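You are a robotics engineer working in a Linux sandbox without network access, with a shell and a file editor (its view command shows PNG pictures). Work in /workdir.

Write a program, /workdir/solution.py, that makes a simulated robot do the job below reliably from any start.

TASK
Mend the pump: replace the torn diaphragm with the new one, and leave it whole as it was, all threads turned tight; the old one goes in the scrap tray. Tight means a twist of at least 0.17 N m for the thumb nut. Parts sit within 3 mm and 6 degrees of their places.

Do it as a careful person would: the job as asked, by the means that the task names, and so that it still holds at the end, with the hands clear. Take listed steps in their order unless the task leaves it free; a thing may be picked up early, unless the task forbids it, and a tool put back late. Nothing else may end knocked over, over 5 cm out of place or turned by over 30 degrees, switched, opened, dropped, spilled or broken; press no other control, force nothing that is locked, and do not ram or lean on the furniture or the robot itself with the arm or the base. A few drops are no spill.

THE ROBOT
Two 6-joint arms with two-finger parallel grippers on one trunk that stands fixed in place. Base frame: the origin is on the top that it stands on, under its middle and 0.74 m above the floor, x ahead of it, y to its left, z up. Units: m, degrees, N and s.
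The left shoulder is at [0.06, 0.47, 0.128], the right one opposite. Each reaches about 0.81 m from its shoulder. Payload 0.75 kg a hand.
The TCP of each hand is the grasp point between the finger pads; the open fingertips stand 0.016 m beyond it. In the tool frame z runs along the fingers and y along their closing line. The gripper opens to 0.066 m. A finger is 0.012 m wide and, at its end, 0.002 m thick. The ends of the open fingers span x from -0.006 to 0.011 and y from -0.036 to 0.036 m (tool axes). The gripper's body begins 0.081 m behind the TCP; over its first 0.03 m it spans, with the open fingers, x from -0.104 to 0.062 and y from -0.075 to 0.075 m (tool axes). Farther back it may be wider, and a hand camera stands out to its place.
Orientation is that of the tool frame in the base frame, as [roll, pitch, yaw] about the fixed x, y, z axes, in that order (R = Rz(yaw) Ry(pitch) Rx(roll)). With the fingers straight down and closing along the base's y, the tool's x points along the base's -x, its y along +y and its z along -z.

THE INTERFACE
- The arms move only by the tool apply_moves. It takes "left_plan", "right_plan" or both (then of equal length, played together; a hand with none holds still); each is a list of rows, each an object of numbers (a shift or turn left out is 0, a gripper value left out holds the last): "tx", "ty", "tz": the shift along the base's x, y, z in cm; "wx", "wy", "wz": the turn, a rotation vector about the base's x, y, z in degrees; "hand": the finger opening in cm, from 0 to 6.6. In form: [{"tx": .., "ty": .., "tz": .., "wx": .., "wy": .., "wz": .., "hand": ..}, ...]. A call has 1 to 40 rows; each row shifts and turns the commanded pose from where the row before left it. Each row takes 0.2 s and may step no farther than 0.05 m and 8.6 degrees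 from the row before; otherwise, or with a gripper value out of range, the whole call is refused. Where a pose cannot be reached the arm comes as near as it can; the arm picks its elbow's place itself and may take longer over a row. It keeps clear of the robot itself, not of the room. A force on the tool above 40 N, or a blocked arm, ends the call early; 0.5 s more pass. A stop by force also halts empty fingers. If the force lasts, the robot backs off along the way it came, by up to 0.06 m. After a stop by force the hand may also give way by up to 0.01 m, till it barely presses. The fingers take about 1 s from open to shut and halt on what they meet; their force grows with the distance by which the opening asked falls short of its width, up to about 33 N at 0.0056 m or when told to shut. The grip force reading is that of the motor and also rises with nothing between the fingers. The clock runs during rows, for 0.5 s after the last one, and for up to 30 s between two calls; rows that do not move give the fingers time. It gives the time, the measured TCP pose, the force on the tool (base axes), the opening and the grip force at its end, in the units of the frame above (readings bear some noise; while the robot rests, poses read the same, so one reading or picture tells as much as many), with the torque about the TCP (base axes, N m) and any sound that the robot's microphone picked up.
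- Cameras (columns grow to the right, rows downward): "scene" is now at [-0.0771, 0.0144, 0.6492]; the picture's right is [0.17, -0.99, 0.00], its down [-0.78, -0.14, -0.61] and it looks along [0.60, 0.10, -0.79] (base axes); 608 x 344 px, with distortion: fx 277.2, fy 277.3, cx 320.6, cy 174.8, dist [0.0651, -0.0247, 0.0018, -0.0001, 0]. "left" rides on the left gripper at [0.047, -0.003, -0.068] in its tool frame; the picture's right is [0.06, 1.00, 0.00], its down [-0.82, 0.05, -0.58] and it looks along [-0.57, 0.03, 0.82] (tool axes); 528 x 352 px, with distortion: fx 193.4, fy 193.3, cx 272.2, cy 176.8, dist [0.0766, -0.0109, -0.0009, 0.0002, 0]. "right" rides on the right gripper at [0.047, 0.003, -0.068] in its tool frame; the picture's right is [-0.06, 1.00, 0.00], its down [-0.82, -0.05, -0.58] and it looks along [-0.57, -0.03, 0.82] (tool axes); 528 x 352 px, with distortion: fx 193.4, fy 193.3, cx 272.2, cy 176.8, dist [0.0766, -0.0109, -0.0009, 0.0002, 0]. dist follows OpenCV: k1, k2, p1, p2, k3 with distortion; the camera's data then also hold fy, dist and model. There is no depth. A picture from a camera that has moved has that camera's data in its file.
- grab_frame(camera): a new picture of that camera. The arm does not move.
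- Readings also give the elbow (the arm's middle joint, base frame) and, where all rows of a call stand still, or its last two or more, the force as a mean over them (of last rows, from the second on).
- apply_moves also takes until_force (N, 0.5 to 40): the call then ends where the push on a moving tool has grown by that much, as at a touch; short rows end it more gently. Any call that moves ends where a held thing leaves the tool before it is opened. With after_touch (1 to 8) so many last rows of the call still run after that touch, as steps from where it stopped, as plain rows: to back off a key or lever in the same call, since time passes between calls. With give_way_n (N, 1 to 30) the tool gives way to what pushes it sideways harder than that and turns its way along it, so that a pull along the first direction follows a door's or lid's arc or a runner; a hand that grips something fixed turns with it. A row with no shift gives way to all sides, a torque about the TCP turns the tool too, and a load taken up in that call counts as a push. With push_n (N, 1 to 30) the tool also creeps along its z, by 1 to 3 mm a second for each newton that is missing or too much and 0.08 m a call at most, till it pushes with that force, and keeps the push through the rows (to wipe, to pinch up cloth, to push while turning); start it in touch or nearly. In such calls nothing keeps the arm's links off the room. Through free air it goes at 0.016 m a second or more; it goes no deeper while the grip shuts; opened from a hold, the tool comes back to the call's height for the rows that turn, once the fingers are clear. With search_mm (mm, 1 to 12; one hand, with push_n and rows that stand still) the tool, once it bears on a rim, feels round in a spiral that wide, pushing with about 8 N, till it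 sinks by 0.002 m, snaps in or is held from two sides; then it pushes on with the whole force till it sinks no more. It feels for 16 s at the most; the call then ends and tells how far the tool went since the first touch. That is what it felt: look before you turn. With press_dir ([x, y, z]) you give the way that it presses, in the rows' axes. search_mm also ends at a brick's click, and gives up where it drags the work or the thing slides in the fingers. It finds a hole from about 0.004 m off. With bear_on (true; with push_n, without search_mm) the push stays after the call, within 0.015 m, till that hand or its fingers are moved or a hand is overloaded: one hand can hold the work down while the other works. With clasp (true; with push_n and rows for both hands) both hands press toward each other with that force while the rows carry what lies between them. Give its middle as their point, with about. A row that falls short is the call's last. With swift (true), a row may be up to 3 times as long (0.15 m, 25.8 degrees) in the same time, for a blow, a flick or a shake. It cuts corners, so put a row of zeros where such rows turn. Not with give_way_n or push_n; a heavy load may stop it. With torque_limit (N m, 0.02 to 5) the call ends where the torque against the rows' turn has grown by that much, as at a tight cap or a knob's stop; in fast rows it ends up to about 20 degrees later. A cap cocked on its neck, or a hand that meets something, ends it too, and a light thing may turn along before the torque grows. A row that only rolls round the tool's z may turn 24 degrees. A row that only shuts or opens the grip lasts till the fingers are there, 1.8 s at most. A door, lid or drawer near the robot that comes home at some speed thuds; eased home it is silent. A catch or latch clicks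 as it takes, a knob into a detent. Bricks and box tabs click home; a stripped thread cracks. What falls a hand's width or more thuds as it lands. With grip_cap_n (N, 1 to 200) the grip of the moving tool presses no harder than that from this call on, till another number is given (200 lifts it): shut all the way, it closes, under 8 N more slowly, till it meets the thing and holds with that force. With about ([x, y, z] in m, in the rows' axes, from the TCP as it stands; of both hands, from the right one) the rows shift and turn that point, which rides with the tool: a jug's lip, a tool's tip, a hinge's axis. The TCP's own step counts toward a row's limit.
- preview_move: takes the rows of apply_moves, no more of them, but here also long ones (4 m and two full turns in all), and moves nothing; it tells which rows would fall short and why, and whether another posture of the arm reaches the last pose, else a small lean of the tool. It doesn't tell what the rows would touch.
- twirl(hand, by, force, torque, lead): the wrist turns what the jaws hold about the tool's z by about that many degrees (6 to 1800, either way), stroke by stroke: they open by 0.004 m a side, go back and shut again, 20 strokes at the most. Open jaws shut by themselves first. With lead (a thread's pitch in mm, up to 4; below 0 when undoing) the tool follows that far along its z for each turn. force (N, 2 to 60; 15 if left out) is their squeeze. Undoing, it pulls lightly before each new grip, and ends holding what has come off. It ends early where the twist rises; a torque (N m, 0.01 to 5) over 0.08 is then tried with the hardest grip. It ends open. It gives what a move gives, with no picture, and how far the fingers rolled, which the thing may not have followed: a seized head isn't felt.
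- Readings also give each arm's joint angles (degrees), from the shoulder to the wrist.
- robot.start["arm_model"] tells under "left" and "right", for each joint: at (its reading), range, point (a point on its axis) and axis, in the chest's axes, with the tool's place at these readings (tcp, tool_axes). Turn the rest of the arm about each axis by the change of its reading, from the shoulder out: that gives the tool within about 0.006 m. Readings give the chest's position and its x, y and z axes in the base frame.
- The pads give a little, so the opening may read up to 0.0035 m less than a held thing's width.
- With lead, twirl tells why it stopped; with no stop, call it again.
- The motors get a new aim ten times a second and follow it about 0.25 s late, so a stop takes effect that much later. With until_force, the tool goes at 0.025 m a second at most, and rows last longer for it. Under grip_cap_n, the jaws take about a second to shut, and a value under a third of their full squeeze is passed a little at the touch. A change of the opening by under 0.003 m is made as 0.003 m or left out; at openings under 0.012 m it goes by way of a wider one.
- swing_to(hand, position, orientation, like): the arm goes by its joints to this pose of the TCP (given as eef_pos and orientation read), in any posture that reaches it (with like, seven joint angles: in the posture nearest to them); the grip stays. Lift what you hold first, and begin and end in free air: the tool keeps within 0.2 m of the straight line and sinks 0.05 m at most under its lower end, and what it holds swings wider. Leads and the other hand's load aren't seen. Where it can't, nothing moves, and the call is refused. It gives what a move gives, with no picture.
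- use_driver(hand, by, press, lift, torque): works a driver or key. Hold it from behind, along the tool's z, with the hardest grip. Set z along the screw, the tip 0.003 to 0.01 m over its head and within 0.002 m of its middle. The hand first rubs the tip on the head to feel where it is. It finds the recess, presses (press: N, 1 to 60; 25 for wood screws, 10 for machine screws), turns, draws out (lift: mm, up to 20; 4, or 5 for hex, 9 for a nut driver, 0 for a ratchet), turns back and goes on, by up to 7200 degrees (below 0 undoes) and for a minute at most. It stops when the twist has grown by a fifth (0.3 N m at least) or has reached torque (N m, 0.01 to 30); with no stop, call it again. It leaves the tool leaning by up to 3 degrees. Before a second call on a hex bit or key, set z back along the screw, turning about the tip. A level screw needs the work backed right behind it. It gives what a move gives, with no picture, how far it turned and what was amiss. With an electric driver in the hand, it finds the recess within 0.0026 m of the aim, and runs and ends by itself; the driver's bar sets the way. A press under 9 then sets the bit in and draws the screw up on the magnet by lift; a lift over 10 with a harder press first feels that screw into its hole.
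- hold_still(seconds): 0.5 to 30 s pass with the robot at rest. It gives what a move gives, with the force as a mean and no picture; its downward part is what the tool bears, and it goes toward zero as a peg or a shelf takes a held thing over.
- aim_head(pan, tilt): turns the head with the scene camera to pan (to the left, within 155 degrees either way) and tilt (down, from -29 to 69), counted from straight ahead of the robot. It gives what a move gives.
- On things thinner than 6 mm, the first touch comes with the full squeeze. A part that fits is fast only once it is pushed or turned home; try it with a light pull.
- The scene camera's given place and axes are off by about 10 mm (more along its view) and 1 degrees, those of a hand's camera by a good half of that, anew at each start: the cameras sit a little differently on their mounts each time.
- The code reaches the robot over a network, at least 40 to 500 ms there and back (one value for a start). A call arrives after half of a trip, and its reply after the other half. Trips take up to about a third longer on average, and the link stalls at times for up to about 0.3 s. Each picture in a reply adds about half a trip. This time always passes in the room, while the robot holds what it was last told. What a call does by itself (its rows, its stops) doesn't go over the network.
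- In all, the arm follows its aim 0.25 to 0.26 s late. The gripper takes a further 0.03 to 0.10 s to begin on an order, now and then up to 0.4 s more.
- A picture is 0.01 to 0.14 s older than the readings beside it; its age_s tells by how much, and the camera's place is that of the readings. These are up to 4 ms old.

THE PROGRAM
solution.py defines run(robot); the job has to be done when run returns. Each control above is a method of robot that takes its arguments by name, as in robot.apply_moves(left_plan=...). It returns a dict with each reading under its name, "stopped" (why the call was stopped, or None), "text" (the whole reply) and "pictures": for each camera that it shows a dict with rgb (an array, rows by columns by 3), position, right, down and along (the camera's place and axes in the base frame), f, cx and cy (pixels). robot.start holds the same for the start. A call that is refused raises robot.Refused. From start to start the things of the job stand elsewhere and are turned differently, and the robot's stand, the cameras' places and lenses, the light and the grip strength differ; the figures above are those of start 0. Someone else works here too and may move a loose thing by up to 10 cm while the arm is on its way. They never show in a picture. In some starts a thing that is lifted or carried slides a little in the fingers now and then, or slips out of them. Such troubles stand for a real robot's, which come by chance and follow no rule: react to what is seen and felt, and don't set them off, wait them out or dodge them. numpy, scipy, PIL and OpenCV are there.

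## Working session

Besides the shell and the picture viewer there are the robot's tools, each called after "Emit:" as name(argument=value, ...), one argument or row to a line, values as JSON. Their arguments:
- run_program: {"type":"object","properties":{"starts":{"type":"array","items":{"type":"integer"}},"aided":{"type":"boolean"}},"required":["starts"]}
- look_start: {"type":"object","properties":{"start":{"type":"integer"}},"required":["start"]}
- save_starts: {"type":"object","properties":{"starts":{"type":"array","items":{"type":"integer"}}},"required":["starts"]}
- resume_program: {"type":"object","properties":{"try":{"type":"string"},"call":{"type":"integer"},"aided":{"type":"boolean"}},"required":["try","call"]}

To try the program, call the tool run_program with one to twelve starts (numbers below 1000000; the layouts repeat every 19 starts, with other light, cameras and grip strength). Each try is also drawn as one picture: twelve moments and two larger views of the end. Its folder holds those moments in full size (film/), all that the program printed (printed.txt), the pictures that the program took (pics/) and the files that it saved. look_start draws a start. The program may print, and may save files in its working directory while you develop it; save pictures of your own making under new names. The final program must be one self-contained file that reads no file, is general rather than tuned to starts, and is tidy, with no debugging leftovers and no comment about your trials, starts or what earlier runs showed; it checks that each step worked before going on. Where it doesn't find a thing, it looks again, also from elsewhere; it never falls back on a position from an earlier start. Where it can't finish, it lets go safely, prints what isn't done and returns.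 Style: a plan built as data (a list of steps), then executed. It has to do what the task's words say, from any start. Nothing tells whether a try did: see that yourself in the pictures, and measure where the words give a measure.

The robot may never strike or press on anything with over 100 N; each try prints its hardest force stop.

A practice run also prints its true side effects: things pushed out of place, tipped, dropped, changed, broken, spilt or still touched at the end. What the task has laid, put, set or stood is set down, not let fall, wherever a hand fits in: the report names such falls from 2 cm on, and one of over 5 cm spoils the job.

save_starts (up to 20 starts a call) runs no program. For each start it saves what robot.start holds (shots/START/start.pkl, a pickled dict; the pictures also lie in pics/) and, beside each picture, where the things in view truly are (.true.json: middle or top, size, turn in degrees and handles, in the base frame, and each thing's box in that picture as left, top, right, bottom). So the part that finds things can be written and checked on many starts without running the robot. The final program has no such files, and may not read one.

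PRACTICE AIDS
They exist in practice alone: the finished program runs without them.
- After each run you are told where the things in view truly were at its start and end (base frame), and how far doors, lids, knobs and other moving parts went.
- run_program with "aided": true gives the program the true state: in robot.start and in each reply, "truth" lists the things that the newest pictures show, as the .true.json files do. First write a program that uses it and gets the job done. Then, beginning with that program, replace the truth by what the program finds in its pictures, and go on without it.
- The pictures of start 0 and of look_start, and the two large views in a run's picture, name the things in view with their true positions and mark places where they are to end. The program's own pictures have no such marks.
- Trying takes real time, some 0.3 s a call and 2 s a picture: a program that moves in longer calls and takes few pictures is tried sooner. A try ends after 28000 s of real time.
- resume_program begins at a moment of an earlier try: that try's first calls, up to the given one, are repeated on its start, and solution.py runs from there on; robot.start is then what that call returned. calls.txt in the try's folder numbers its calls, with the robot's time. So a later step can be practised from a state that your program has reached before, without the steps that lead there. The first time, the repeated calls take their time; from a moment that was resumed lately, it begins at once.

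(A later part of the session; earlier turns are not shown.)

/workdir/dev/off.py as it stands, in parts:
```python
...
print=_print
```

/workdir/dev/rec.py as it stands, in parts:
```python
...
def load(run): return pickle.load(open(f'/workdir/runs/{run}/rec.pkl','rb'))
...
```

Emit:
run_program(
  starts=[0,1,2,3,5,6,7,8,9,10,225,231],
  aided=true,
)

```text
start 0: the program ran to its end; ended at 1390 s after 757 calls; force stops 0; side effects: none; picture: runs/049_start0/film.png
truly, at the start (base frame, m): new diaphragm middle [0.237, -0.078, 0.006], turned 163.0 degrees; valve head middle [0.152, 0.095, 0.124], turned 45.0 degrees; thumb nut middle [0.152, 0.069, 0.146], turned 45.0 degrees; thumb nut middle [0.152, 0.122, 0.146], turned 45.0 degrees; torn diaphragm middle [0.152, 0.095, 0.104], turned 45.0 degrees; mend scrap top [0.401, 0.158, 0.004], turned 76.0 degrees; scrap tray middle [0.401, 0.158, 0.015], turned 76.0 degrees
truly, at the end (base frame, m): new diaphragm middle [0.237, -0.078, 0.006], turned 163.0 degrees; valve head middle [0.152, 0.095, 0.124], turned 45.0 degrees; thumb nut middle [0.254, 0.259, 0.009], turned 153.0 degrees; thumb nut middle [0.152, 0.122, 0.146], turned 45.0 degrees; torn diaphragm middle [0.152, 0.095, 0.104], turned 45.0 degrees; mend scrap top [0.401, 0.158, 0.004], turned 76.0 degrees
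[126] DROP pump [([167.0, 73.0, 146.0], 0), ([152.0, 122.0, 146.0], 0)]
[151] back: the fingers missed the first nut
[231] RESULT True 105
[243] DROP stud [([20.0, -200.0, 10.0], 40), ([152.0, 122.0, 146.0], 0)]
[326] RESULT True 83
[332] DROP low [([253.0, 259.0, 9.0], 0), ([152.0, 122.0, 146.0], 0)]
[359] RESULT True 27
[367] DROP pump [([390.0, -179.0, 11.0], 90), ([152.0, 122.0, 146.0], 0)]
[457] RESULT True 90
[464] DROP pump [([177.0, 60.0, 21.0], 0), ([152.0, 122.0, 146.0], 0)]
[551] RESULT True 87
[555] DROP path [([174.0, 210.0, 9.0], 180), ([152.0, 122.0, 146.0], 0)]
[683] RESULT True 128
[687] DROP path [([259.0, 250.0, 9.0], 0), ([152.0, 122.0, 146.0], 0)]
[712] RESULT True 25
[716] DROP path [([209.0, 177.0, 9.0], 0), ([152.0, 122.0, 146.0], 0)]
[742] RESULT True 26
calls 757 real 1128 s {'aim_head': 15, 'grab_frame': 115, 'swing_to': 1, 'apply_moves': 897, 'hold_still': 9} cpu 76

start 1: the program ran to its end; ended at 963 s after 422 calls; force stops 0; side effects: none; picture: runs/049_start1/film.png
truly, at the start (base frame, m): new diaphragm middle [0.266, -0.128, 0.006], turned -29.0 degrees; valve head middle [0.152, 0.095, 0.124], turned 45.0 degrees; thumb nut middle [0.152, 0.069, 0.146], turned 45.0 degrees; thumb nut middle [0.152, 0.122, 0.146], turned 45.0 degrees; torn diaphragm middle [0.152, 0.095, 0.104], turned 45.0 degrees; mend scrap top [0.18, 0.277, 0.004], turned 15.0 degrees; scrap tray middle [0.18, 0.277, 0.015], turned 15.0 degrees
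truly, at the end (base frame, m): new diaphragm middle [0.266, -0.128, 0.006], turned -29.0 degrees; valve head middle [0.152, 0.095, 0.124], turned 45.0 degrees; thumb nut middle [0.364, 0.229, 0.009], turned -20.0 degrees; thumb nut middle [0.034, 0.07, 0.009], turned -77.0 degrees; torn diaphragm middle [0.152, 0.095, 0.104], turned 45.0 degrees; mend scrap top [0.18, 0.277, 0.004], turned 15.0 degrees; scrap tray middle [0.18, 0.277, 0.015], turned 15.0 degrees
[110] DROP path [([364.0, 229.0, 9.0], 180), ([152.0, 122.0, 146.0], 0)]
[123] back: the first nut does not lie as it did
[144] back: the first nut does not lie between the fingers
[158] back: the first nut does not lie as it did
[183] back: the first nut does not lie between the fingers
[183] RESULT False 73
[256] DROP low [([364.0, 229.0, 9.0], 180), ([345.0, 98.0, 9.0], 0)]
[280] RESULT True 24
[284] DROP path [([364.0, 229.0, 9.0], 180), ([369.0, 123.0, 9.0], 0)]
[312] RESULT True 28
[322] DROP pump [([364.0, 229.0, 9.0], 180), ([34.0, 70.0, 9.0], 180)]
[357] back: no hand can get at the second nut
[378] back: no hand can get at the second nut
[399] back: no hand can get at the second nut
[420] back: no hand can get at the second nut
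[420] RESULT False 98
calls 422 real 806 s {'aim_head': 13, 'grab_frame': 81, 'swing_to': 1, 'apply_moves': 625, 'hold_still': 5} cpu 64

start 2: the program crashed; ended at 1570 s after 840 calls; force stops 0; side effects: mend nut0 on the floor; picture: runs/049_start2/film.png
truly, at the start (base frame, m): new diaphragm middle [0.284, -0.072, 0.006], turned 11.0 degrees; valve head middle [0.152, 0.095, 0.124], turned 45.0 degrees; thumb nut middle [0.152, 0.069, 0.146], turned 45.0 degrees; thumb nut middle [0.152, 0.122, 0.146], turned 45.0 degrees; torn diaphragm middle [0.152, 0.095, 0.104], turned 45.0 degrees; mend scrap top [0.365, 0.251, 0.004], turned 26.0 degrees; scrap tray middle [0.365, 0.251, 0.015], turned 26.0 degrees
truly, at the end (base frame, m): new diaphragm middle [0.284, -0.072, 0.006], turned 11.0 degrees; valve head middle [0.152, 0.095, 0.124], turned 45.0 degrees; thumb nut middle [0.152, 0.122, 0.146], turned 45.0 degrees; torn diaphragm middle [0.152, 0.095, 0.104], turned 45.0 degrees; mend scrap top [0.365, 0.251, 0.004], turned 26.0 degrees; scrap tray middle [0.365, 0.251, 0.015], turned 26.0 degrees
[134] DROP stud [([153.0, 71.0, 152.0], 20), ([152.0, 122.0, 146.0], 0)]
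[184] RESULT True 50
[188] DROP low [([337.0, 96.0, 9.0], 0), ([152.0, 122.0, 146.0], 0)]
[219] RESULT True 31
[223] DROP path [([429.0, 73.0, 11.0], 90), ([152.0, 122.0, 146.0], 0)]
[331] RESULT True 108
[335] DROP path [([306.0, 94.0, 9.0], 0), ([152.0, 122.0, 146.0], 0)]
[359] RESULT True 24
[367] DROP pump [([210.0, -19.0, 11.0], 90), ([152.0, 122.0, 146.0], 0)]
[464] RESULT True 97
[468] DROP path [([426.0, 140.0, 11.0], 90), ([152.0, 122.0, 146.0], 0)]
[549] RESULT True 81
[557] DROP pump [([333.0, 69.0, 10.0], 41), ([152.0, 122.0, 146.0], 0)]
[631] RESULT True 74
[643] DROP pump [([903.0, -531.0, -729.0], 45), ([152.0, 122.0, 146.0], 0)]
[712] back: the first nut is not to be seen
[776] back: the first nut is not to be seen
[832] back: the left arm fell short
[837] back: the left arm fell short
[837] RESULT False 194
calls 840 real 1220 s {'aim_head': 31, 'grab_frame': 143, 'swing_to': 2, 'apply_moves': 948, 'hold_still': 9} cpu 76
Traceback (most recent call last):
  File "solution.py", line 1998, in run
    try: _run(_Rec(robot))
         ~~~~^^^^^^^^^^^^^
  File "solution.py", line 2037, in _run
    carry_out(job,Step('set down',job.empty_hands),troubled=True); job.rest_both()
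                                                                   ~~~~~~~~~~~~~^^
  File "solution.py", line 1168, in rest_both
    self.rest(arm)
    ~~~~~~~~~^^^^^
  File "solution.py", line 1163, in rest
    self.journey(arm, fingers_down(arm.chain.shoulder * (1, 1, 0) + (0.24, 0, 0.335), 0))
    ~~~~~~~~~~~~^^^^^^^^^^^^^^^^^^^^^^^^^^^^^^^^^^^^^^^^^^^^^^^^^^^^^^^^^^^^^^^^^^^^^^^^^
  File "solution.py", line 1159, in journey
    raise Setback(f"the {arm.side} arm fell short")
<run_path>.Setback: the left arm fell short

start 3: the program ran to its end; ended at 1006 s after 474 calls; force stops 0; side effects: none; picture: runs/049_start3/film.png
truly, at the start (base frame, m): new diaphragm middle [0.104, 0.146, 0.006], turned 156.0 degrees; valve head middle [0.131, 0.046, 0.124], turned -135.0 degrees; thumb nut middle [0.131, 0.072, 0.146], turned -135.0 degrees; thumb nut middle [0.131, 0.02, 0.146], turned -135.0 degrees; torn diaphragm middle [0.131, 0.046, 0.104], turned -135.0 degrees; mend scrap top [0.084, -0.127, 0.004], turned -164.0 degrees; repair leaflet middle [0.441, 0.163, 0.133], turned -149.0 degrees
truly, at the end (base frame, m): new diaphragm middle [0.104, 0.146, 0.006], turned 156.0 degrees; valve head middle [0.131, 0.046, 0.124], turned -135.0 degrees; thumb nut middle [0.136, 0.054, 0.149], turned -108.0 degrees; thumb nut middle [0.131, 0.02, 0.146], turned -135.0 degrees; torn diaphragm middle [0.131, 0.046, 0.104], turned -135.0 degrees; mend scrap top [0.084, -0.127, 0.004], turned -164.0 degrees; scrap tray middle [0.084, -0.127, 0.015], turned -164.0 degrees; repair leaflet middle [0.441, 0.163, 0.133], turned -149.0 degrees
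[121] DROP low [([216.0, 231.0, 9.0], 0), ([131.0, 20.0, 146.0], 0)]
[147] RESULT True 26
[158] DROP pump [([450.0, -181.0, 11.0], 90), ([131.0, 20.0, 146.0], 0)]
[297] RESULT True 139
[304] DROP stud [([144.0, 59.0, 149.0], 90), ([131.0, 20.0, 146.0], 0)]
[319] back: the fingers stopped short on the way down
[336] back: the fingers missed the first nut
[414] back: the fingers stopped short on the way down
[468] back: the fingers stopped short on the way down
[468] RESULT False 164
[468] first: there is no room to turn the second nut
[470] first: there is no room to turn the second nut
[472] first: there is no room to turn the second nut
[474] first: there is no room to turn the second nut
calls 474 real 868 s {'aim_head': 12, 'grab_frame': 79, 'swing_to': 1, 'apply_moves': 647, 'hold_still': 4} cpu 105

start 5: the program ran to its end; ended at 1034 s after 609 calls; force stops 0; side effects: none; picture: runs/049_start5/film.png
truly, at the start (base frame, m): new diaphragm middle [0.061, 0.242, 0.006], turned -70.0 degrees; valve head middle [0.131, 0.046, 0.124], turned -135.0 degrees; thumb nut middle [0.131, 0.072, 0.146], turned -135.0 degrees; thumb nut middle [0.131, 0.02, 0.146], turned -135.0 degrees; torn diaphragm middle [0.131, 0.046, 0.104], turned -135.0 degrees; mend scrap top [0.06, -0.184, 0.004], turned -103.0 degrees; repair leaflet middle [0.432, 0.177, 0.133], turned -137.0 degrees
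truly, at the end (base frame, m): new diaphragm middle [0.061, 0.242, 0.006], turned -70.0 degrees; valve head middle [0.131, 0.046, 0.124], turned -135.0 degrees; thumb nut middle [0.212, 0.225, 0.009], turned 2.0 degrees; thumb nut middle [0.131, 0.02, 0.146], turned -135.0 degrees; torn diaphragm middle [0.131, 0.046, 0.104], turned -135.0 degrees; mend scrap top [0.06, -0.184, 0.004], turned -103.0 degrees; repair leaflet middle [0.432, 0.177, 0.133], turned -137.0 degrees
[107] DROP path []
[204] RESULT True 97
[215] DROP pump [([145.0, 118.0, 21.0], 0), ([131.0, 20.0, 146.0], 0)]
[279] RESULT True 64
[284] DROP path [([195.0, 187.0, 9.0], 0), ([131.0, 20.0, 146.0], 0)]
[311] RESULT True 27
[319] DROP stud [([-166.0, 279.0, 11.0], 90), ([131.0, 20.0, 146.0], 0)]
[407] RESULT True 88
[412] DROP low [([214.0, 224.0, 9.0], 0), ([131.0, 20.0, 146.0], 0)]
[438] RESULT True 26
[442] DROP path [([192.0, 178.0, 9.0], 0), ([131.0, 20.0, 146.0], 0)]
[467] RESULT True 25
[474] DROP pump [([131.0, 20.0, 146.0], 0)]
[564] RESULT True 90
[568] DROP path [([188.0, 168.0, 9.0], 0), ([131.0, 20.0, 146.0], 0)]
[593] RESULT True 25
calls 609 real 869 s {'aim_head': 14, 'grab_frame': 102, 'swing_to': 1, 'apply_moves': 679, 'hold_still': 9} cpu 53

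start 6: the program ran to its end; ended at 1417 s after 608 calls; force stops 0; side effects: none; picture: runs/049_start6/film.png
truly, at the start (base frame, m): new diaphragm middle [0.114, -0.035, 0.006], turned 14.0 degrees; valve head middle [0.152, 0.095, 0.124], turned 45.0 degrees; thumb nut middle [0.152, 0.069, 0.146], turned 45.0 degrees; thumb nut middle [0.152, 0.122, 0.146], turned 45.0 degrees; torn diaphragm middle [0.152, 0.095, 0.104], turned 45.0 degrees; mend scrap top [0.263, 0.371, 0.004], turned 71.0 degrees; scrap tray middle [0.263, 0.371, 0.015], turned 71.0 degrees
truly, at the end (base frame, m): new diaphragm middle [0.114, -0.035, 0.006], turned 14.0 degrees; valve head middle [0.152, 0.095, 0.124], turned 45.0 degrees; thumb nut middle [0.058, 0.022, 0.009], turned -59.0 degrees; thumb nut middle [0.305, 0.236, 0.009], turned -2.0 degrees; torn diaphragm middle [0.152, 0.095, 0.104], turned 45.0 degrees; mend scrap top [0.263, 0.371, 0.004], turned 71.0 degrees; scrap tray middle [0.263, 0.371, 0.015], turned 71.0 degrees
[111] DROP path [([284.0, 123.0, 9.0], 0), ([152.0, 122.0, 146.0], 0)]
[135] RESULT True 24
[146] DROP stud [([152.0, 69.0, 151.0], 0), ([152.0, 122.0, 146.0], 0)]
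[163] RESULT True 17
[174] DROP pump [([58.0, 22.0, 9.0], 180), ([152.0, 122.0, 146.0], 0)]
[222] back: no hand can get at the first nut
[255] back: no hand can get at the first nut
[287] back: no hand can get at the first nut
[319] back: no hand can get at the first nut
[319] RESULT False 145
[395] DROP path [([58.0, 22.0, 9.0], 180), ([305.0, 129.0, 9.0], 0)]
[418] RESULT True 23
[423] DROP low [([58.0, 22.0, 9.0], 180), ([335.0, 138.0, 9.0], 0)]
[448] RESULT True 25
[452] DROP path [([58.0, 22.0, 9.0], 180), ([272.0, 120.0, 9.0], 0)]
[480] RESULT True 28
[485] DROP path [([58.0, 22.0, 9.0], 180), ([263.0, 121.0, 9.0], 0)]
[510] RESULT True 25
[517] DROP stud [([58.0, 22.0, 9.0], 180), ([96.0, 190.0, 11.0], 90)]
[595] RESULT True 78
calls 608 real 1081 s {'aim_head': 14, 'grab_frame': 100, 'swing_to': 1, 'apply_moves': 871, 'hold_still': 9} cpu 71

start 7: the program ran to its end; ended at 963 s after 566 calls; force stops 0; side effects: none; picture: runs/049_start7/film.png
truly, at the start (base frame, m): new diaphragm middle [0.295, -0.285, 0.006], turned 62.0 degrees; valve head middle [0.09, -0.075, 0.124], turned 90.0 degrees; thumb nut middle [0.109, -0.093, 0.146], turned 90.0 degrees; thumb nut middle [0.072, -0.056, 0.146], turned 90.0 degrees; torn diaphragm middle [0.09, -0.075, 0.104], turned 90.0 degrees; mend scrap top [0.13, 0.137, 0.004], turned 78.0 degrees
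truly, at the end (base frame, m): new diaphragm middle [0.295, -0.285, 0.006], turned 62.0 degrees; valve head middle [0.09, -0.075, 0.124], turned 90.0 degrees; thumb nut middle [0.3, -0.147, 0.009], turned -98.0 degrees; thumb nut middle [0.071, -0.056, 0.146], turned 90.0 degrees; torn diaphragm middle [0.09, -0.075, 0.104], turned 90.0 degrees; mend scrap top [0.13, 0.137, 0.004], turned 78.0 degrees
[118] DROP pump [([316.0, -231.0, 11.0], 90), ([71.0, -56.0, 146.0], 0)]
[192] RESULT True 74
[197] DROP path [([255.0, -130.0, 9.0], 0), ([71.0, -56.0, 146.0], 0)]
[221] RESULT True 24
[226] DROP low [([279.0, -147.0, 9.0], 0), ([71.0, -56.0, 146.0], 0)]
[250] RESULT True 24
[254] DROP low [([280.0, -147.0, 9.0], 0), ([71.0, -56.0, 146.0], 0)]
[279] RESULT True 25
[283] DROP path [([311.0, -145.0, 9.0], 180), ([71.0, -56.0, 146.0], 0)]
[295] back: the first nut does not lie as it did
[379] RESULT True 96
[391] DROP stud [([243.0, -48.0, 11.0], 90), ([71.0, -56.0, 146.0], 0)]
[463] RESULT True 72
[467] DROP low [([289.0, -146.0, 9.0], 0), ([71.0, -56.0, 146.0], 0)]
[493] RESULT True 26
[497] DROP low [([296.0, -148.0, 10.0], 41), ([71.0, -56.0, 146.0], 0)]
[553] RESULT True 56
calls 566 real 817 s {'aim_head': 12, 'grab_frame': 110, 'swing_to': 1, 'apply_moves': 625, 'hold_still': 10} cpu 46

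start 8: the program ran to its end; ended at 1309 s after 727 calls; force stops 0; side effects: none; picture: runs/049_start8/film.png
truly, at the start (base frame, m): new diaphragm middle [0.004, 0.13, 0.006], turned -78.0 degrees; valve head middle [0.131, 0.046, 0.124], turned -135.0 degrees; thumb nut middle [0.131, 0.072, 0.146], turned -135.0 degrees; thumb nut middle [0.131, 0.02, 0.146], turned -135.0 degrees; torn diaphragm middle [0.131, 0.046, 0.104], turned -135.0 degrees; mend scrap top [0.051, -0.17, 0.004], turned -160.0 degrees; repair leaflet middle [0.509, 0.125, 0.133], turned -118.0 degrees
truly, at the end (base frame, m): new diaphragm middle [0.004, 0.13, 0.006], turned -78.0 degrees; valve head middle [0.131, 0.046, 0.124], turned -135.0 degrees; thumb nut middle [0.187, 0.209, 0.009], turned -168.0 degrees; thumb nut middle [0.131, 0.02, 0.146], turned -135.0 degrees; torn diaphragm middle [0.131, 0.046, 0.104], turned -135.0 degrees; mend scrap top [0.051, -0.17, 0.004], turned -160.0 degrees
[120] DROP stud [([131.0, 72.0, 151.0], 0), ([131.0, 20.0, 146.0], 0)]
[141] back: the first nut does not come loose
[186] RESULT True 66
[188] go: the first nut slipped out of the fingers
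[266] DROP path [([237.0, 168.0, 9.0], 0), ([131.0, 20.0, 146.0], 0)]
[293] RESULT True 27
[298] DROP path [([270.0, 198.0, 11.0], 90), ([131.0, 20.0, 146.0], 0)]
[365] RESULT True 67
[378] DROP stud [([131.0, 72.0, 151.0], 0), ([131.0, 20.0, 146.0], 0)]
[404] back: the first nut does not come loose
[456] RESULT True 78
[468] DROP pump [([118.0, 96.0, 21.0], 0), ([131.0, 20.0, 146.0], 0)]
[539] RESULT True 71
[551] DROP stud [([131.0, 72.0, 151.0], 0), ([131.0, 20.0, 146.0], 0)]
[570] back: the first nut does not come loose
[617] RESULT True 66
[622] DROP path [([163.0, 140.0, 9.0], 0), ([131.0, 20.0, 146.0], 0)]
[651] RESULT True 29
[657] DROP path [([155.0, 114.0, 21.0], 0), ([131.0, 20.0, 146.0], 0)]
[714] RESULT True 57
calls 727 real 1016 s {'aim_head': 11, 'grab_frame': 105, 'swing_to': 2, 'apply_moves': 843, 'hold_still': 10} cpu 40

start 9: the program ran to its end; ended at 1280 s after 683 calls; force stops 0; side effects: none; picture: runs/049_start9/film.png
truly, at the start (base frame, m): new diaphragm middle [0.234, 0.174, 0.006], turned -29.0 degrees; valve head middle [0.152, 0.095, 0.124], turned 45.0 degrees; thumb nut middle [0.152, 0.069, 0.146], turned 45.0 degrees; thumb nut middle [0.152, 0.122, 0.146], turned 45.0 degrees; torn diaphragm middle [0.152, 0.095, 0.104], turned 45.0 degrees; mend scrap top [0.303, 0.307, 0.004], turned 30.0 degrees; scrap tray middle [0.303, 0.307, 0.015], turned 30.0 degrees
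truly, at the end (base frame, m): new diaphragm middle [0.234, 0.174, 0.006], turned -29.0 degrees; valve head middle [0.152, 0.095, 0.124], turned 45.0 degrees; thumb nut middle [0.376, 0.131, 0.009], turned -75.0 degrees; thumb nut middle [0.152, 0.122, 0.146], turned 45.0 degrees; torn diaphragm middle [0.152, 0.095, 0.104], turned 45.0 degrees; mend scrap top [0.303, 0.307, 0.004], turned 30.0 degrees; scrap tray middle [0.303, 0.307, 0.015], turned 30.0 degrees
[125] DROP pump [([259.0, 41.0, 11.0], 45), ([152.0, 122.0, 146.0], 0)]
[199] RESULT True 74
[203] DROP path [([356.0, 118.0, 9.0], 0), ([152.0, 122.0, 146.0], 0)]
[229] RESULT True 26
[234] DROP low [([390.0, 133.0, 11.0], 90), ([152.0, 122.0, 146.0], 0)]
[301] RESULT True 67
[313] DROP stud [([167.0, 79.0, 150.0], 84), ([152.0, 122.0, 146.0], 0)]
[405] RESULT True 92
[409] DROP path [([426.0, 53.0, 9.0], 180), ([152.0, 122.0, 146.0], 0)]
[517] RESULT True 108
[521] DROP low [([385.0, 122.0, 9.0], 0), ([152.0, 122.0, 146.0], 0)]
[546] RESULT True 25
[557] DROP stud [([152.0, 69.0, 151.0], 0), ([152.0, 122.0, 146.0], 0)]
[576] RESULT True 19
[586] DROP stud [([125.0, -5.0, 11.0], 90), ([152.0, 122.0, 146.0], 0)]
[670] RESULT True 84
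calls 683 real 1009 s {'aim_head': 12, 'grab_frame': 110, 'swing_to': 1, 'apply_moves': 795, 'hold_still': 10} cpu 63

start 10: the program ran to its end; ended at 1348 s after 718 calls; force stops 0; side effects: none; picture: runs/049_start10/film.png
truly, at the start (base frame, m): new diaphragm middle [0.192, -0.14, 0.006], turned -63.0 degrees; valve head middle [0.152, 0.095, 0.124], turned 45.0 degrees; thumb nut middle [0.152, 0.069, 0.146], turned 45.0 degrees; thumb nut middle [0.152, 0.122, 0.146], turned 45.0 degrees; torn diaphragm middle [0.152, 0.095, 0.104], turned 45.0 degrees; mend scrap top [0.351, 0.267, 0.004], turned 18.0 degrees; scrap tray middle [0.351, 0.267, 0.015], turned 18.0 degrees
truly, at the end (base frame, m): new diaphragm middle [0.192, -0.14, 0.006], turned -63.0 degrees; valve head middle [0.152, 0.095, 0.124], turned 45.0 degrees; thumb nut middle [0.038, 0.205, 0.011], turned 53.0 degrees; thumb nut middle [0.348, 0.13, 0.009], turned 82.0 degrees; torn diaphragm middle [0.152, 0.095, 0.104], turned 45.0 degrees; mend scrap top [0.356, 0.269, 0.004], turned 17.0 degrees; scrap tray middle [0.356, 0.269, 0.015], turned 17.0 degrees
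[117] DROP low [([350.0, 129.0, 9.0], 0), ([152.0, 122.0, 146.0], 0)]
[140] RESULT True 23
[153] DROP stud [([154.0, 72.0, 153.0], 26), ([152.0, 122.0, 146.0], 0)]
[205] RESULT True 52
[209] DROP low [([349.0, 129.0, 9.0], 0), ([152.0, 122.0, 146.0], 0)]
[238] RESULT True 29
[242] DROP low [([386.0, 143.0, 9.0], 180), ([152.0, 122.0, 146.0], 0)]
[285] back: the first nut does not show where it was laid
[345] RESULT True 103
[349] DROP path [([221.0, 102.0, 21.0], 0), ([152.0, 122.0, 146.0], 0)]
[404] RESULT True 55
[417] DROP pump [([38.0, 205.0, 11.0], 90), ([152.0, 122.0, 146.0], 0)]
[449] back: no hand can get at the first nut
[462] back: no hand can get at the first nut
[475] back: no hand can get at the first nut
[488] back: no hand can get at the first nut
[488] RESULT False 71
[570] DROP path [([38.0, 205.0, 11.0], 90), ([242.0, 253.0, 11.0], 90)]
[653] RESULT True 83
[661] DROP stud [([38.0, 205.0, 11.0], 90), ([37.0, 135.0, 9.0], 0)]
[703] RESULT True 42
calls 718 real 1076 s {'aim_head': 12, 'grab_frame': 115, 'swing_to': 1, 'apply_moves': 866, 'hold_still': 10} cpu 59

start 225: the program ran to its end; ended at 1246 s after 724 calls; force stops 0; side effects: none; picture: runs/049_start225/film.png
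truly, at the start (base frame, m): new diaphragm middle [0.276, -0.174, 0.006], turned 122.0 degrees; valve head middle [0.09, -0.075, 0.124], turned 90.0 degrees; thumb nut middle [0.108, -0.094, 0.146], turned 90.0 degrees; thumb nut middle [0.071, -0.057, 0.146], turned 90.0 degrees; torn diaphragm middle [0.09, -0.075, 0.104], turned 90.0 degrees; mend scrap top [0.136, 0.101, 0.004], turned 91.0 degrees
truly, at the end (base frame, m): new diaphragm middle [0.276, -0.174, 0.006], turned 122.0 degrees; valve head middle [0.09, -0.075, 0.124], turned 90.0 degrees; thumb nut middle [0.142, -0.203, 0.009], turned 147.0 degrees; thumb nut middle [0.071, -0.057, 0.146], turned 90.0 degrees; torn diaphragm middle [0.09, -0.075, 0.104], turned 90.0 degrees; mend scrap top [0.136, 0.101, 0.004], turned 91.0 degrees
[127] DROP stud [([108.0, -94.0, 151.0], 0), ([71.0, -57.0, 146.0], 0)]
[149] back: the first nut does not come loose
[198] RESULT True 71
[210] DROP pump [([332.0, -72.0, 11.0], 90), ([71.0, -57.0, 146.0], 0)]
[285] back: the first nut slipped out of the fingers
[312] RESULT True 102
[317] DROP path [([314.0, -132.0, 9.0], 0), ([71.0, -57.0, 146.0], 0)]
[341] RESULT True 24
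[353] DROP stud [([108.0, -94.0, 151.0], 0), ([71.0, -57.0, 146.0], 0)]
[373] back: the first nut does not come loose
[409] RESULT True 56
[415] DROP path [([134.0, -188.0, 9.0], 0), ([71.0, -57.0, 146.0], 0)]
[443] RESULT True 28
[447] DROP path [([141.0, -203.0, 9.0], 0), ([71.0, -57.0, 146.0], 0)]
[476] RESULT True 29
[477] go: the first nut slipped out of the fingers
[547] DROP low [([141.0, -204.0, 9.0], 0), ([71.0, -57.0, 146.0], 0)]
[575] RESULT True 28
[576] go: the first nut slipped out of the fingers
[604] go: the first nut slipped out of the fingers
[642] DROP pump [([127.0, -125.0, 21.0], 0), ([71.0, -57.0, 146.0], 0)]
[710] RESULT True 68
calls 724 real 968 s {'aim_head': 14, 'grab_frame': 102, 'swing_to': 4, 'apply_moves': 785, 'hold_still': 9} cpu 46

start 231: the program ran to its end; ended at 1990 s after 1138 calls; force stops 0; side effects: none; picture: runs/049_start231/film.png
truly, at the start (base frame, m): new diaphragm middle [0.104, 0.146, 0.006], turned 156.0 degrees; valve head middle [0.131, 0.046, 0.124], turned -135.0 degrees; thumb nut middle [0.131, 0.072, 0.146], turned -135.0 degrees; thumb nut middle [0.131, 0.02, 0.146], turned -135.0 degrees; torn diaphragm middle [0.131, 0.046, 0.104], turned -135.0 degrees; mend scrap top [0.084, -0.127, 0.004], turned -164.0 degrees; repair leaflet middle [0.441, 0.163, 0.133], turned -149.0 degrees
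truly, at the end (base frame, m): new diaphragm middle [0.104, 0.146, 0.006], turned 156.0 degrees; valve head middle [0.131, 0.046, 0.124], turned -135.0 degrees; thumb nut middle [0.128, 0.104, 0.023], turned -92.0 degrees; thumb nut middle [-0.025, 0.19, 0.009], turned 179.0 degrees; torn diaphragm middle [0.131, 0.046, 0.104], turned -135.0 degrees; mend scrap top [0.084, -0.129, 0.004], turned -166.0 degrees; repair leaflet middle [0.441, 0.163, 0.133], turned -149.0 degrees
[118] DROP low [([204.0, 251.0, 9.0], 0), ([131.0, 20.0, 146.0], 0)]
[144] RESULT True 26
[156] DROP stud [([133.0, 71.0, 152.0], 19), ([131.0, 20.0, 146.0], 0)]
[174] RESULT True 18
[180] DROP low []
[294] RESULT True 114
[295] go: the first nut slipped out of the fingers
[402] DROP pump [([-9.0, 110.0, 9.0], 180), ([131.0, 20.0, 146.0], 0)]
[516] back: the first nut slipped out of the fingers
[543] RESULT True 141
[550] DROP stud [([128.0, 104.0, 23.0], 90), ([131.0, 20.0, 146.0], 0)]
[590] back: no hand can get at the first nut
[618] back: the first nut does not lie as it did
[641] back: the first nut does not lie as it did
[664] back: the first nut does not lie as it did
[664] RESULT False 114
[755] DROP stud [([128.0, 104.0, 23.0], 90), ([351.0, -153.0, 11.0], 90)]
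[847] RESULT True 92
[859] DROP stud [([128.0, 104.0, 23.0], 90), ([213.0, -18.0, 11.0], 90)]
[987] RESULT True 128
[995] DROP pump [([128.0, 104.0, 23.0], 90), ([-91.0, 198.0, 11.0], 90)]
[1124] RESULT True 129
calls 1138 real 1520 s {'aim_head': 11, 'grab_frame': 147, 'swing_to': 3, 'apply_moves': 1232, 'hold_still': 9} cpu 106
```

```bash
cd /workdir/runs; awk '$1>=800' 049_start2/trace.txt | cut -c1-200 | head -70; cd ../dev; python - <<'P'
from off import *
s,L=pickle.load(open('/workdir/runs/049_start2/rec.pkl','rb'))
for i in range(822,len(L)):
    n,k,r=L[i]
    if isinstance(r,dict) and 'left_force' in r: print(i+1,n,list(k)[:1],r['left_eef_pos'],r['left_joint angles'],r['left_force'],r.get('stopped'),[l for l in r['text'].split('\n') if ':' not in l[:25]][:2])
    else: print(i+1,n,r if isinstance(r,str) else '')
P
```

```text
 800       search 0.87 [ 77.4 118.4   0. ] y0.0 l0.0 0.66 [ 30.9 184.4   0. ] y0.0 l0.0
 800       search 0.84 [ 89.4 118.2  12. ] y0.0 l0.0 0.13 [101.4  37.2  12. ] y0.0 l0.0
 800       search 0.80 [111.9 118.2  36. ] y0.0 l0.0 0.75 [ 72.9 176.7  36. ] y0.0 l0.0
 800       search 0.72 [ 81.9 110.7  98. ] y0.0 l0.0 0.71 [140.4 158.7  98. ] y0.0 l0.0
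 800       search 0.88 [155.4 118.2 138. ] y0.0 l0.0 0.84 [122.4 140.7 138. ] y0.0 l0.0
 800       search 0.80 [108.9 112.2 110. ] y0.0 l0.0 0.74 [ 75.9  82.2 110. ] y0.0 l0.0
 800       search 0.79 [107.4 112.2 108.7] y0.0 l0.0 0.75 [ 72.9  80.7 108.7] y0.0 l0.0
 800     confirm first nut False
 800     route left [array([161., 172., 169.])]
 802       search 0.83 [223.1  35.6   0. ] y0.0 l0.0 0.81 [ 28.1 185.6   0. ] y0.0 l0.0
 802       search 0.80 [219.9  46.2  12. ] y0.0 l0.0 0.70 [149.4  22.2  12. ] y0.0 l0.0
 802       search 0.79 [213.9  61.2  36. ] y0.0 l0.0 0.74 [176.4   4.2  36. ] y0.0 l0.0
 802       search 0.89 [158.4  68.7  98. ] y0.0 l0.0 0.85 [156.9  91.2  98. ] y0.0 l0.0
 802       search 1.01 [155.4 119.7 138. ] y0.0 l0.0 0.59 [ 77.4 182.7 138. ] y0.0 l0.0
 802       search 0.93 [158.4  89.7 110. ] y0.0 l0.0 0.56 [192.9 119.7 110. ] y0.0 l0.0
 802       search 0.92 [158.4  88.2 108.7] y0.0 l0.0 0.57 [155.4 109.2 108.7] y0.0 l0.0
 802     route left [array([295., 477., 335.])]
 805       search 0.94 [215.  147.5   0. ] y0.0 l0.0 0.84 [-107.5  540.     0. ] y0.0 l0.0
 809       search 0.95 [222.5 137.5   0. ] y0.0 l0.0 0.90 [-320.  365.    0.] y0.0 l0.0
 809       search 0.95 [215. 160.   0.] y0.0 l0.0 0.92 [ -32.5 -597.5    0. ] y0.0 l0.0
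 809 > sight right first nut
 813       search 0.93 [237.5 140.    0. ] y0.0 l0.0 0.87 [-362.5   22.5    0. ] y0.0 l0.0
 813       search 0.92 [-255.     2.5    0. ] y0.0 l0.0 0.78 [ -52.5 -572.5    0. ] y0.0 l0.0
 813 > sight left first nut
 813     route left [array([300., 131., 108.])]
 815       search 0.10 [186.1  65.6   0. ] y0.0 l0.0 0.10 [232.6 107.6   0. ] y0.0 l0.0
 815       search 0.10 [167.4  46.2  12. ] y0.0 l0.0 0.10 [233.4 112.2  12. ] y0.0 l0.0
 815       search 0.10 [233.4 119.7  36. ] y0.0 l0.0 0.10 [183.9  65.7  36. ] y0.0 l0.0
 815       search 0.10 [245.4 139.2  98. ] y0.0 l0.0 0.10 [228.9 112.2  98. ] y0.0 l0.0
 815       search 0.08 [245.4 136.2 138. ] y0.0 l0.0 0.04 [ 65.4   2.7 138. ] y0.0 l0.0
 815       search 0.10 [245.4 145.2 110. ] y0.0 l0.0 0.09 [233.4 125.7 110. ] y0.0 l0.0
 815       search 0.10 [245.4 145.2 108.7] y0.0 l0.0 0.09 [222.9 122.7 108.7] y0.0 l0.0
 815 > sight left first nut
 815     route left [array([215., 278., 110.])]
 817       search 0.30 [234.6 107.8   0. ] y0.0 l0.0 0.08 [374.1 169.3   0. ] y0.0 l0.0
 817       search 0.27 [230.4 121.2  12. ] y0.0 l0.0 0.06 [ 93.9 148.2  12. ] y0.0 l0.0
 817       search 0.18 [221.4 148.2  36. ] y0.0 l0.0 0.04 [222.9 169.2  36. ] y0.0 l0.0
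 817       search 0.07 [222.9 149.7  98. ] y0.0 l0.0 0.05 [240.9  71.7  98. ] y0.0 l0.0
 817       search 0.36 [213.9 176.7 138. ] y0.0 l0.0 0.04 [233.4 167.7 138. ] y0.0 l0.0
 817       search 0.42 [245.4  80.7 110. ] y0.0 l0.0 0.29 [245.4  58.2 110. ] y0.0 l0.0
 817       search 0.43 [245.4  64.2 108.7] y0.0 l0.0 0.25 [242.4  85.2 108.7] y0.0 l0.0
 817 > sight left first nut
 817     route left [array([131., 229., 110.])]
 819       search 0.86 [-67.4 236.8   0. ] y0.0 l0.0 0.82 [-23.9 193.3   0. ] y0.0 l0.0
 819       search 0.39 [110.4 112.2  12. ] y0.0 l0.0 0.10 [138.9  43.2  12. ] y0.0 l0.0
 819       search 0.45 [119.4 128.7  36. ] y0.0 l0.0 0.10 [146.4  70.2  36. ] y0.0 l0.0
 819       search 0.37 [ 83.4 182.7  98. ] y0.0 l0.0 0.10 [143.4 164.7  98. ] y0.0 l0.0
 819       search 0.09 [ 65.4 182.7 138. ] y0.0 l0.0 0.08 [164.4 182.7 138. ] y0.0 l0.0
 819       search 0.25 [144.9 179.7 110. ] y0.0 l0.0 0.13 [ 66.9 179.7 110. ] y0.0 l0.0
 819       search 0.12 [143.4 176.7 108.7] y0.0 l0.0 0.12 [ 68.4 181.2 108.7] y0.0 l0.0
 819 > sight left first nut
 819     route left [array([ 38., 158., 169.])]
 821       search 0.79 [-107.4   38.6    0. ] y0.0 l0.0 0.78 [  8.1 202.1   0. ] y0.0 l0.0
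 821       search 0.20 [107.4 115.2  12. ] y0.0 l0.0 0.16 [143.4  31.2  12. ] y0.0 l0.0
 821       search 0.19 [131.4  49.2  36. ] y0.0 l0.0 0.18 [107.4 127.2  36. ] y0.0 l0.0
 821       search 0.16 [105.9  98.7  98. ] y0.0 l0.0 0.12 [ 89.4 155.7  98. ] y0.0 l0.0
 821       search 0.14 [ 80.4 128.7 138. ] y0.0 l0.0 0.10 [ 68.4 154.2 138. ] y0.0 l0.0
 821       search 0.16 [ 99.9 107.7 110. ] y0.0 l0.0 0.15 [147.9 157.2 110. ] y0.0 l0.0
 821       search 0.14 [144.9 149.7 108.7] y0.0 l0.0 0.13 [ 86.4 109.2 108.7] y0.0 l0.0
 821 > sight right first nut
 821     route left [array([295., 477., 335.])]
 822     route right [array([  68., -129.,  109.])]
 824       search 0.10 [148.6  18.9   0. ] y0.0 l0.0 0.09 [180.1  47.4   0. ] y0.0 l0.0
 824       search 0.10 [90.9 65.7 12. ] y0.0 l0.0 0.10 [201.9  82.2  12. ] y0.0 l0.0
 824       search 0.55 [ 77.4 160.2  36. ] y0.0 l0.0 0.27 [ 65.4 142.2  36. ] y0.0 l0.0
 824       search 0.34 [65.4 73.2 98. ] y0.0 l0.0 0.28 [167.4  83.7  98. ] y0.0 l0.0
 824       search 0.04 [ 65.4   2.7 138. ] y0.0 l0.0 0.04 [ 87.9   2.7 138. ] y0.0 l0.0
 824       search 0.25 [147.9  35.7 110. ] y0.0 l0.0 0.23 [ 65.4  16.2 110. ] y0.0 l0.0
 824       search 0.27 [150.9  41.7 108.7] y0.0 l0.0 0.20 [ 65.4  22.2 108.7] y0.0 l0.0
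 824 > sight right first nut
823 apply_moves ['right_plan'] [0.2946, 0.4811, 0.3336] [-0.7, -18.7, 0.0, 88.9, -2.6, 112.0, 1.8] [0.6, 0.0, 0.2] None ["right joints allow a turn about the tool's z of: [170.0, -170.0]"]
824 grab_frame 
825 apply_moves ['right_plan'] [0.2945, 0.4812, 0.334] [-0.7, -18.8, 0.0, 88.8, -2.6, 112.0, 1.8] [1.4, 0.5, 0.6] None ["right joints allow a turn about the tool's z of: [160.0, -180.0]"]
826 grab_frame 
827 apply_moves ['right_plan'] [0.2942, 0.4814, 0.335] [-0.7, -18.9, 0.0, 88.8, -2.6, 112.0, 1.8] [1.3, 0.0, 0.1] None ["right joints allow a turn about the tool's z of: [170.0, -170.0]"]
828 apply_moves ['left_plan'] [0.4431, 0.1096, 0.1014] [44.1, 39.3, 0.0, 54.8, -2.3, 88.6, 16.6] [-5.1, 4.5, -1.0] None ["left joints allow a turn about the tool's z of: [190.0, -150.0]"]
829 grab_frame 
830 apply_moves ['left_plan'] [0.3886, 0.3077, 0.1102] [27.6, 7.4, 0.0, 103.8, -2.5, 71.9, -1.0] [2.0, -2.0, -0.4] None ["left joints allow a turn about the tool's z of: [170.0, -170.0]"]
831 grab_frame 
832 apply_moves ['left_plan'] [0.2219, 0.4324, 0.1256] [15.5, -35.7, 0.0, 141.4, -2.1, 73.2, -12.2] [3.3, -1.3, -0.1] None ["left joints allow a turn about the tool's z of: [160.0, -180.0]"]
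833 swing_to ['hand'] [0.232, 0.4278, 0.1427] [16.4, -35.8, 0.0, 138.1, -2.4, 74.5, -11.3] [-2.2, 2.6, -1.3] None []
834 apply_moves ['left_plan'] [0.2428, 0.4214, 0.1616] [18.0, -35.4, 0.0, 134.4, -3.0, 76.0, -9.6] [-1.3, 1.0, -1.2] None ["left joints allow a turn about the tool's z of: [160.0, -180.0]"]
835 apply_moves ['left_plan'] [0.1497, 0.116, 0.2629] [77.4, 2.4, 0.0, 80.4, -3.0, 98.5, 3.9] [-1.2, 3.8, -4.1] None ["left joints allow a turn about the tool's z of: [170.0, -170.0]"]
836 grab_frame 
837 apply_moves ['left_plan'] [0.1318, 0.0898, 0.2417] [80.6, 4.1, 0.0, 82.5, -2.4, 91.5, 76.6] [0.7, -1.0, 0.5] None ["left joints allow a turn about the tool's z of: [250.0, -90.0]"]
838 swing_to ['hand'] [0.133, 0.0798, 0.2594] [80.5, 4.1, 0.0, 79.2, -2.2, 91.5, 76.6] [-0.2, 3.1, -1.2] None []
839 apply_moves ['left_plan'] [0.1345, 0.0715, 0.2763] [80.4, 4.1, 0.0, 76.2, -2.1, 91.4, 76.6] [-0.7, 2.1, -1.9] None ["left joints allow a turn about the tool's z of: [250.0, -90.0]"]
840 apply_moves ['left_plan'] [0.3024, 0.4764, 0.3535] [0.2, -18.1, 0.0, 84.2, -2.3, 112.5, 2.5] [3.8, -0.6, 2.4] None ["left joints allow a turn about the tool's z of: [170.0, -170.0]"]
```

```bash
cd /workdir/runs; awk '$1>=110 && $1<=183' 049_start1/trace.txt | grep -v "search\|settle" | cut -c1-170 | head -120
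```

```text
 110 !! DROP path [([364.0, 229.0, 9.0], 180), ([152.0, 122.0, 146.0], 0)]
 110 STEP back
 110 > recover
 111 > fetch first nut left
 111 > find first nut [322.3 126.  217.6] y150.1 l0.5
 111 > sight left first nut
 111     route left [array([303., 177., 111.])]
 113       lie [357.8 222.7  17. ] y180.0 l180.0
 113       fit#12 q0.84 [-0.6  0.1 -0.1 -0.3 -0.1 -0. ]
 113     track first nut [358.3 222.7  17.1] y180.0 l179.8 [1.0]
 113     route left [array([364., 284., 111.])]
 115       lie [359.1 225.3  17. ] y180.0 l180.0
 115       fit#13 q0.66 [ 0.6 -0.6  0.4 -0.5  0.1  0. ]
 115     track first nut [358.6 224.9  16.9] y-180.0 l179.6 [1.0]
 115     confirm first nut True
 115 > take_up first nut left
 115 > sight left first nut
 115     route left [array([318., 258., 111.])]
 117       lie [358.1 223.2  17. ] y180.0 l180.0
 117       fit#14 q0.66 [-2.8 -1.   4.9 -2.6  1.9 -0. ]
 117     track first nut [359.9 222.8  14.3] y-180.0 l177.6 [1.0]
 117     route left [array([393., 277., 110.])]
 119       lie [359.7 224.7  17. ] y180.0 l180.0
 119       fit#15 q0.84 [ 1.3 -1.4  2.8 -0.5  0.2  0. ]
 119     track first nut [358.8 223.9  15.4] y180.0 l179.8 [1.0]
 119     confirm first nut True
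 119     route left [array([370., 222., 210.]), array([370., 222.,  60.])]
 123       fit#16 q0.49 [-0.3 -0.3  0.1  0.1  0.2  0. ]
 123     track first nut None None
 123       lie [358.8 223.1  17. ] y180.0 l180.0
 123       fit#17 q0.57 [-0.6 -0.2  0.8 -0.5  0.7 -0. ]
 123     track first nut None None
 123 !! back: the first nut does not lie as it did
 123 > recover
 125 > fetch first nut left
 125 > take_up first nut left
 125 > sight left first nut
 125     route left [array([318., 257., 110.])]
 127       lie [358.4 223.   17. ] y180.0 l180.0
 127       fit#18 q0.64 [-2.2 -0.8  4.1 -2.8  1.4 -0. ]
 127     track first nut [359.7 222.7  14.9] y-180.0 l177.8 [1.0]
 127     route left [array([393., 277., 110.])]
 129       lie [359.5 224.5  17. ] y180.0 l180.0
 129       fit#19 q0.83 [ 1.1 -1.3  2.8 -1.4 -0.3  0. ]
 129     track first nut [358.8 223.8  15.4] y180.0 l179.1 [1.0]
 129     confirm first nut True
 129     route left [array([370., 222., 210.]), array([370., 222.,  60.])]
 133       fit#20 q0.62 [-0.7 -0.5 -0.  -0.1  0.3  0.1]
 133     track first nut None None
 133       lie [358.8 223.   17. ] y180.0 l180.0
 133       fit#21 q0.65 [-0.8  0.5  2.6 -0.5  0.5 -0. ]
 133     track first nut [359.5 223.5  15.2] y-180.0 l179.7 [1.0]
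 143     lower [0.2 0.2 0.7 0.2 0.1 0. ] F[ 1.5 -1.9  5.6]
 144       fit#22 q0.56 [ 0.4 -0.   1.5  0.5  0.3 -0. ]
 144     track first nut None None
 144       lie [358.  222.7  17. ] y180.0 l180.0
 144       fit#23 q0.59 [-0.2 -0.5 -1.4 -3.7 -3.1 -0. ]
 144     track first nut None None
 144 !! back: the first nut does not lie between the fingers
 144 > recover
 146 > fetch first nut left
 146 > take_up first nut left
 146 > sight left first nut
 146     route left [array([319., 256., 110.])]
 148       lie [359.  223.3  17. ] y180.0 l180.0
 148       fit#24 q0.59 [-1.6 -1.1  3.4 -2.8  2.2 -0. ]
 148     track first nut None None
 148     route left [array([393., 277., 110.])]
 150       lie [360.1 224.9  17. ] y180.0 l180.0
 150       fit#25 q0.80 [ 1.2 -1.1  1.6 -0.9 -0.1  0. ]
 150     track first nut [359.2 224.2  16.2] y180.0 l179.5 [1.0]
 150     route left [array([318., 257., 110.])]
 152       lie [358.7 223.2  17. ] y180.0 l180.0
 152       fit#26 q0.60 [-2.1 -0.8  4.1 -1.8  1.4 -0. ]
 152     track first nut None None
 152     route left [array([339., 181., 110.])]
 154       lie [359.2 222.2  17. ] y180.0 l180.0
 154       fit#27 q0.77 [-0.6  1.1  1.7  0.9 -0.6 -0. ]
 154     track first nut [359.6 222.9  16. ] y-180.0 l179.3 [1.0]
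 154     confirm first nut True
 154     route left [array([340., 181., 210.]), array([372., 225.,  58.])]
 158       fit#28 q0.46 [0.5 0.3 0.1 0.  0.1 0.1]
 158     track first nut None None
 158       lie [358.8 223.6  17. ] y180.0 l180.0
 158       fit#29 q0.54 [-0.1  0.1  3.2  0.7  0.3 -0. ]
 158     track first nut None None
 158 !! back: the first nut does not lie as it did
 158 > recover
 160 > fetch first nut left
 160 > take_up first nut left
 160 > sight left first nut
 160     route left [array([319., 256., 110.])]
 162       lie [358.3 223.5  17. ] y180.0 l180.0
 162       fit#30 q0.64 [-2.7 -1.6  4.5 -2.7  2.1 -0. ]
 162     track first nut [360.1 222.4  14.4] y-180.0 l177.3 [1.0]
 162     route left [array([393., 276., 110.])]
 164       lie [359.9 224.3  17. ] y180.0 l180.0
 164       fit#31 q0.75 [ 1.  -1.   1.6 -0.9 -0.6  0. ]
 164     track first nut [359.1 223.7  16.1] y180.0 l179.3 [1.0]
 164     confirm first nut True
 164     route left [array([370., 222., 140.]), array([370., 222.,  60.])]
 168       fit#32 q0.58 [-0.  -0.2  0.4  0.2  0.1  0. ]
 168     track first nut None None
 168       lie [358.4 223.   17. ] y180.0 l180.0
 168       fit#33 q0.60 [-0.8  1.   2.1  1.5  0.9 -0. ]
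 168     track first nut [359.2 223.9  15.3] y180.0 l179.0 [1.0]
 176     lower [ 0.5 -0.4  1.2 -0.1 -0.2 -0.1] F[ 2.3 -3.1  5.1]
 183       fit#34 q0.56 [-0.1 -0.3  0.7  0.9  0.5 -0. ]
 183     track first nut None None
 183       lie [358.4 222.4  17. ] y180.0 l180.0
 183       fit#35 q0.59 [-0.9  1.1  2.8  1.5  0.7 -0. ]
 183     track first nut None None
 183 !! back: the first nut does not lie between the fingers
 183 !! RESULT False 73
 183 STEP first
 183 > fetch second nut left
 183 > undo second nut
 183     route left [array([371., 222., 330.]), array([156., 116., 210.]), array([156., 116., 189.])]
```

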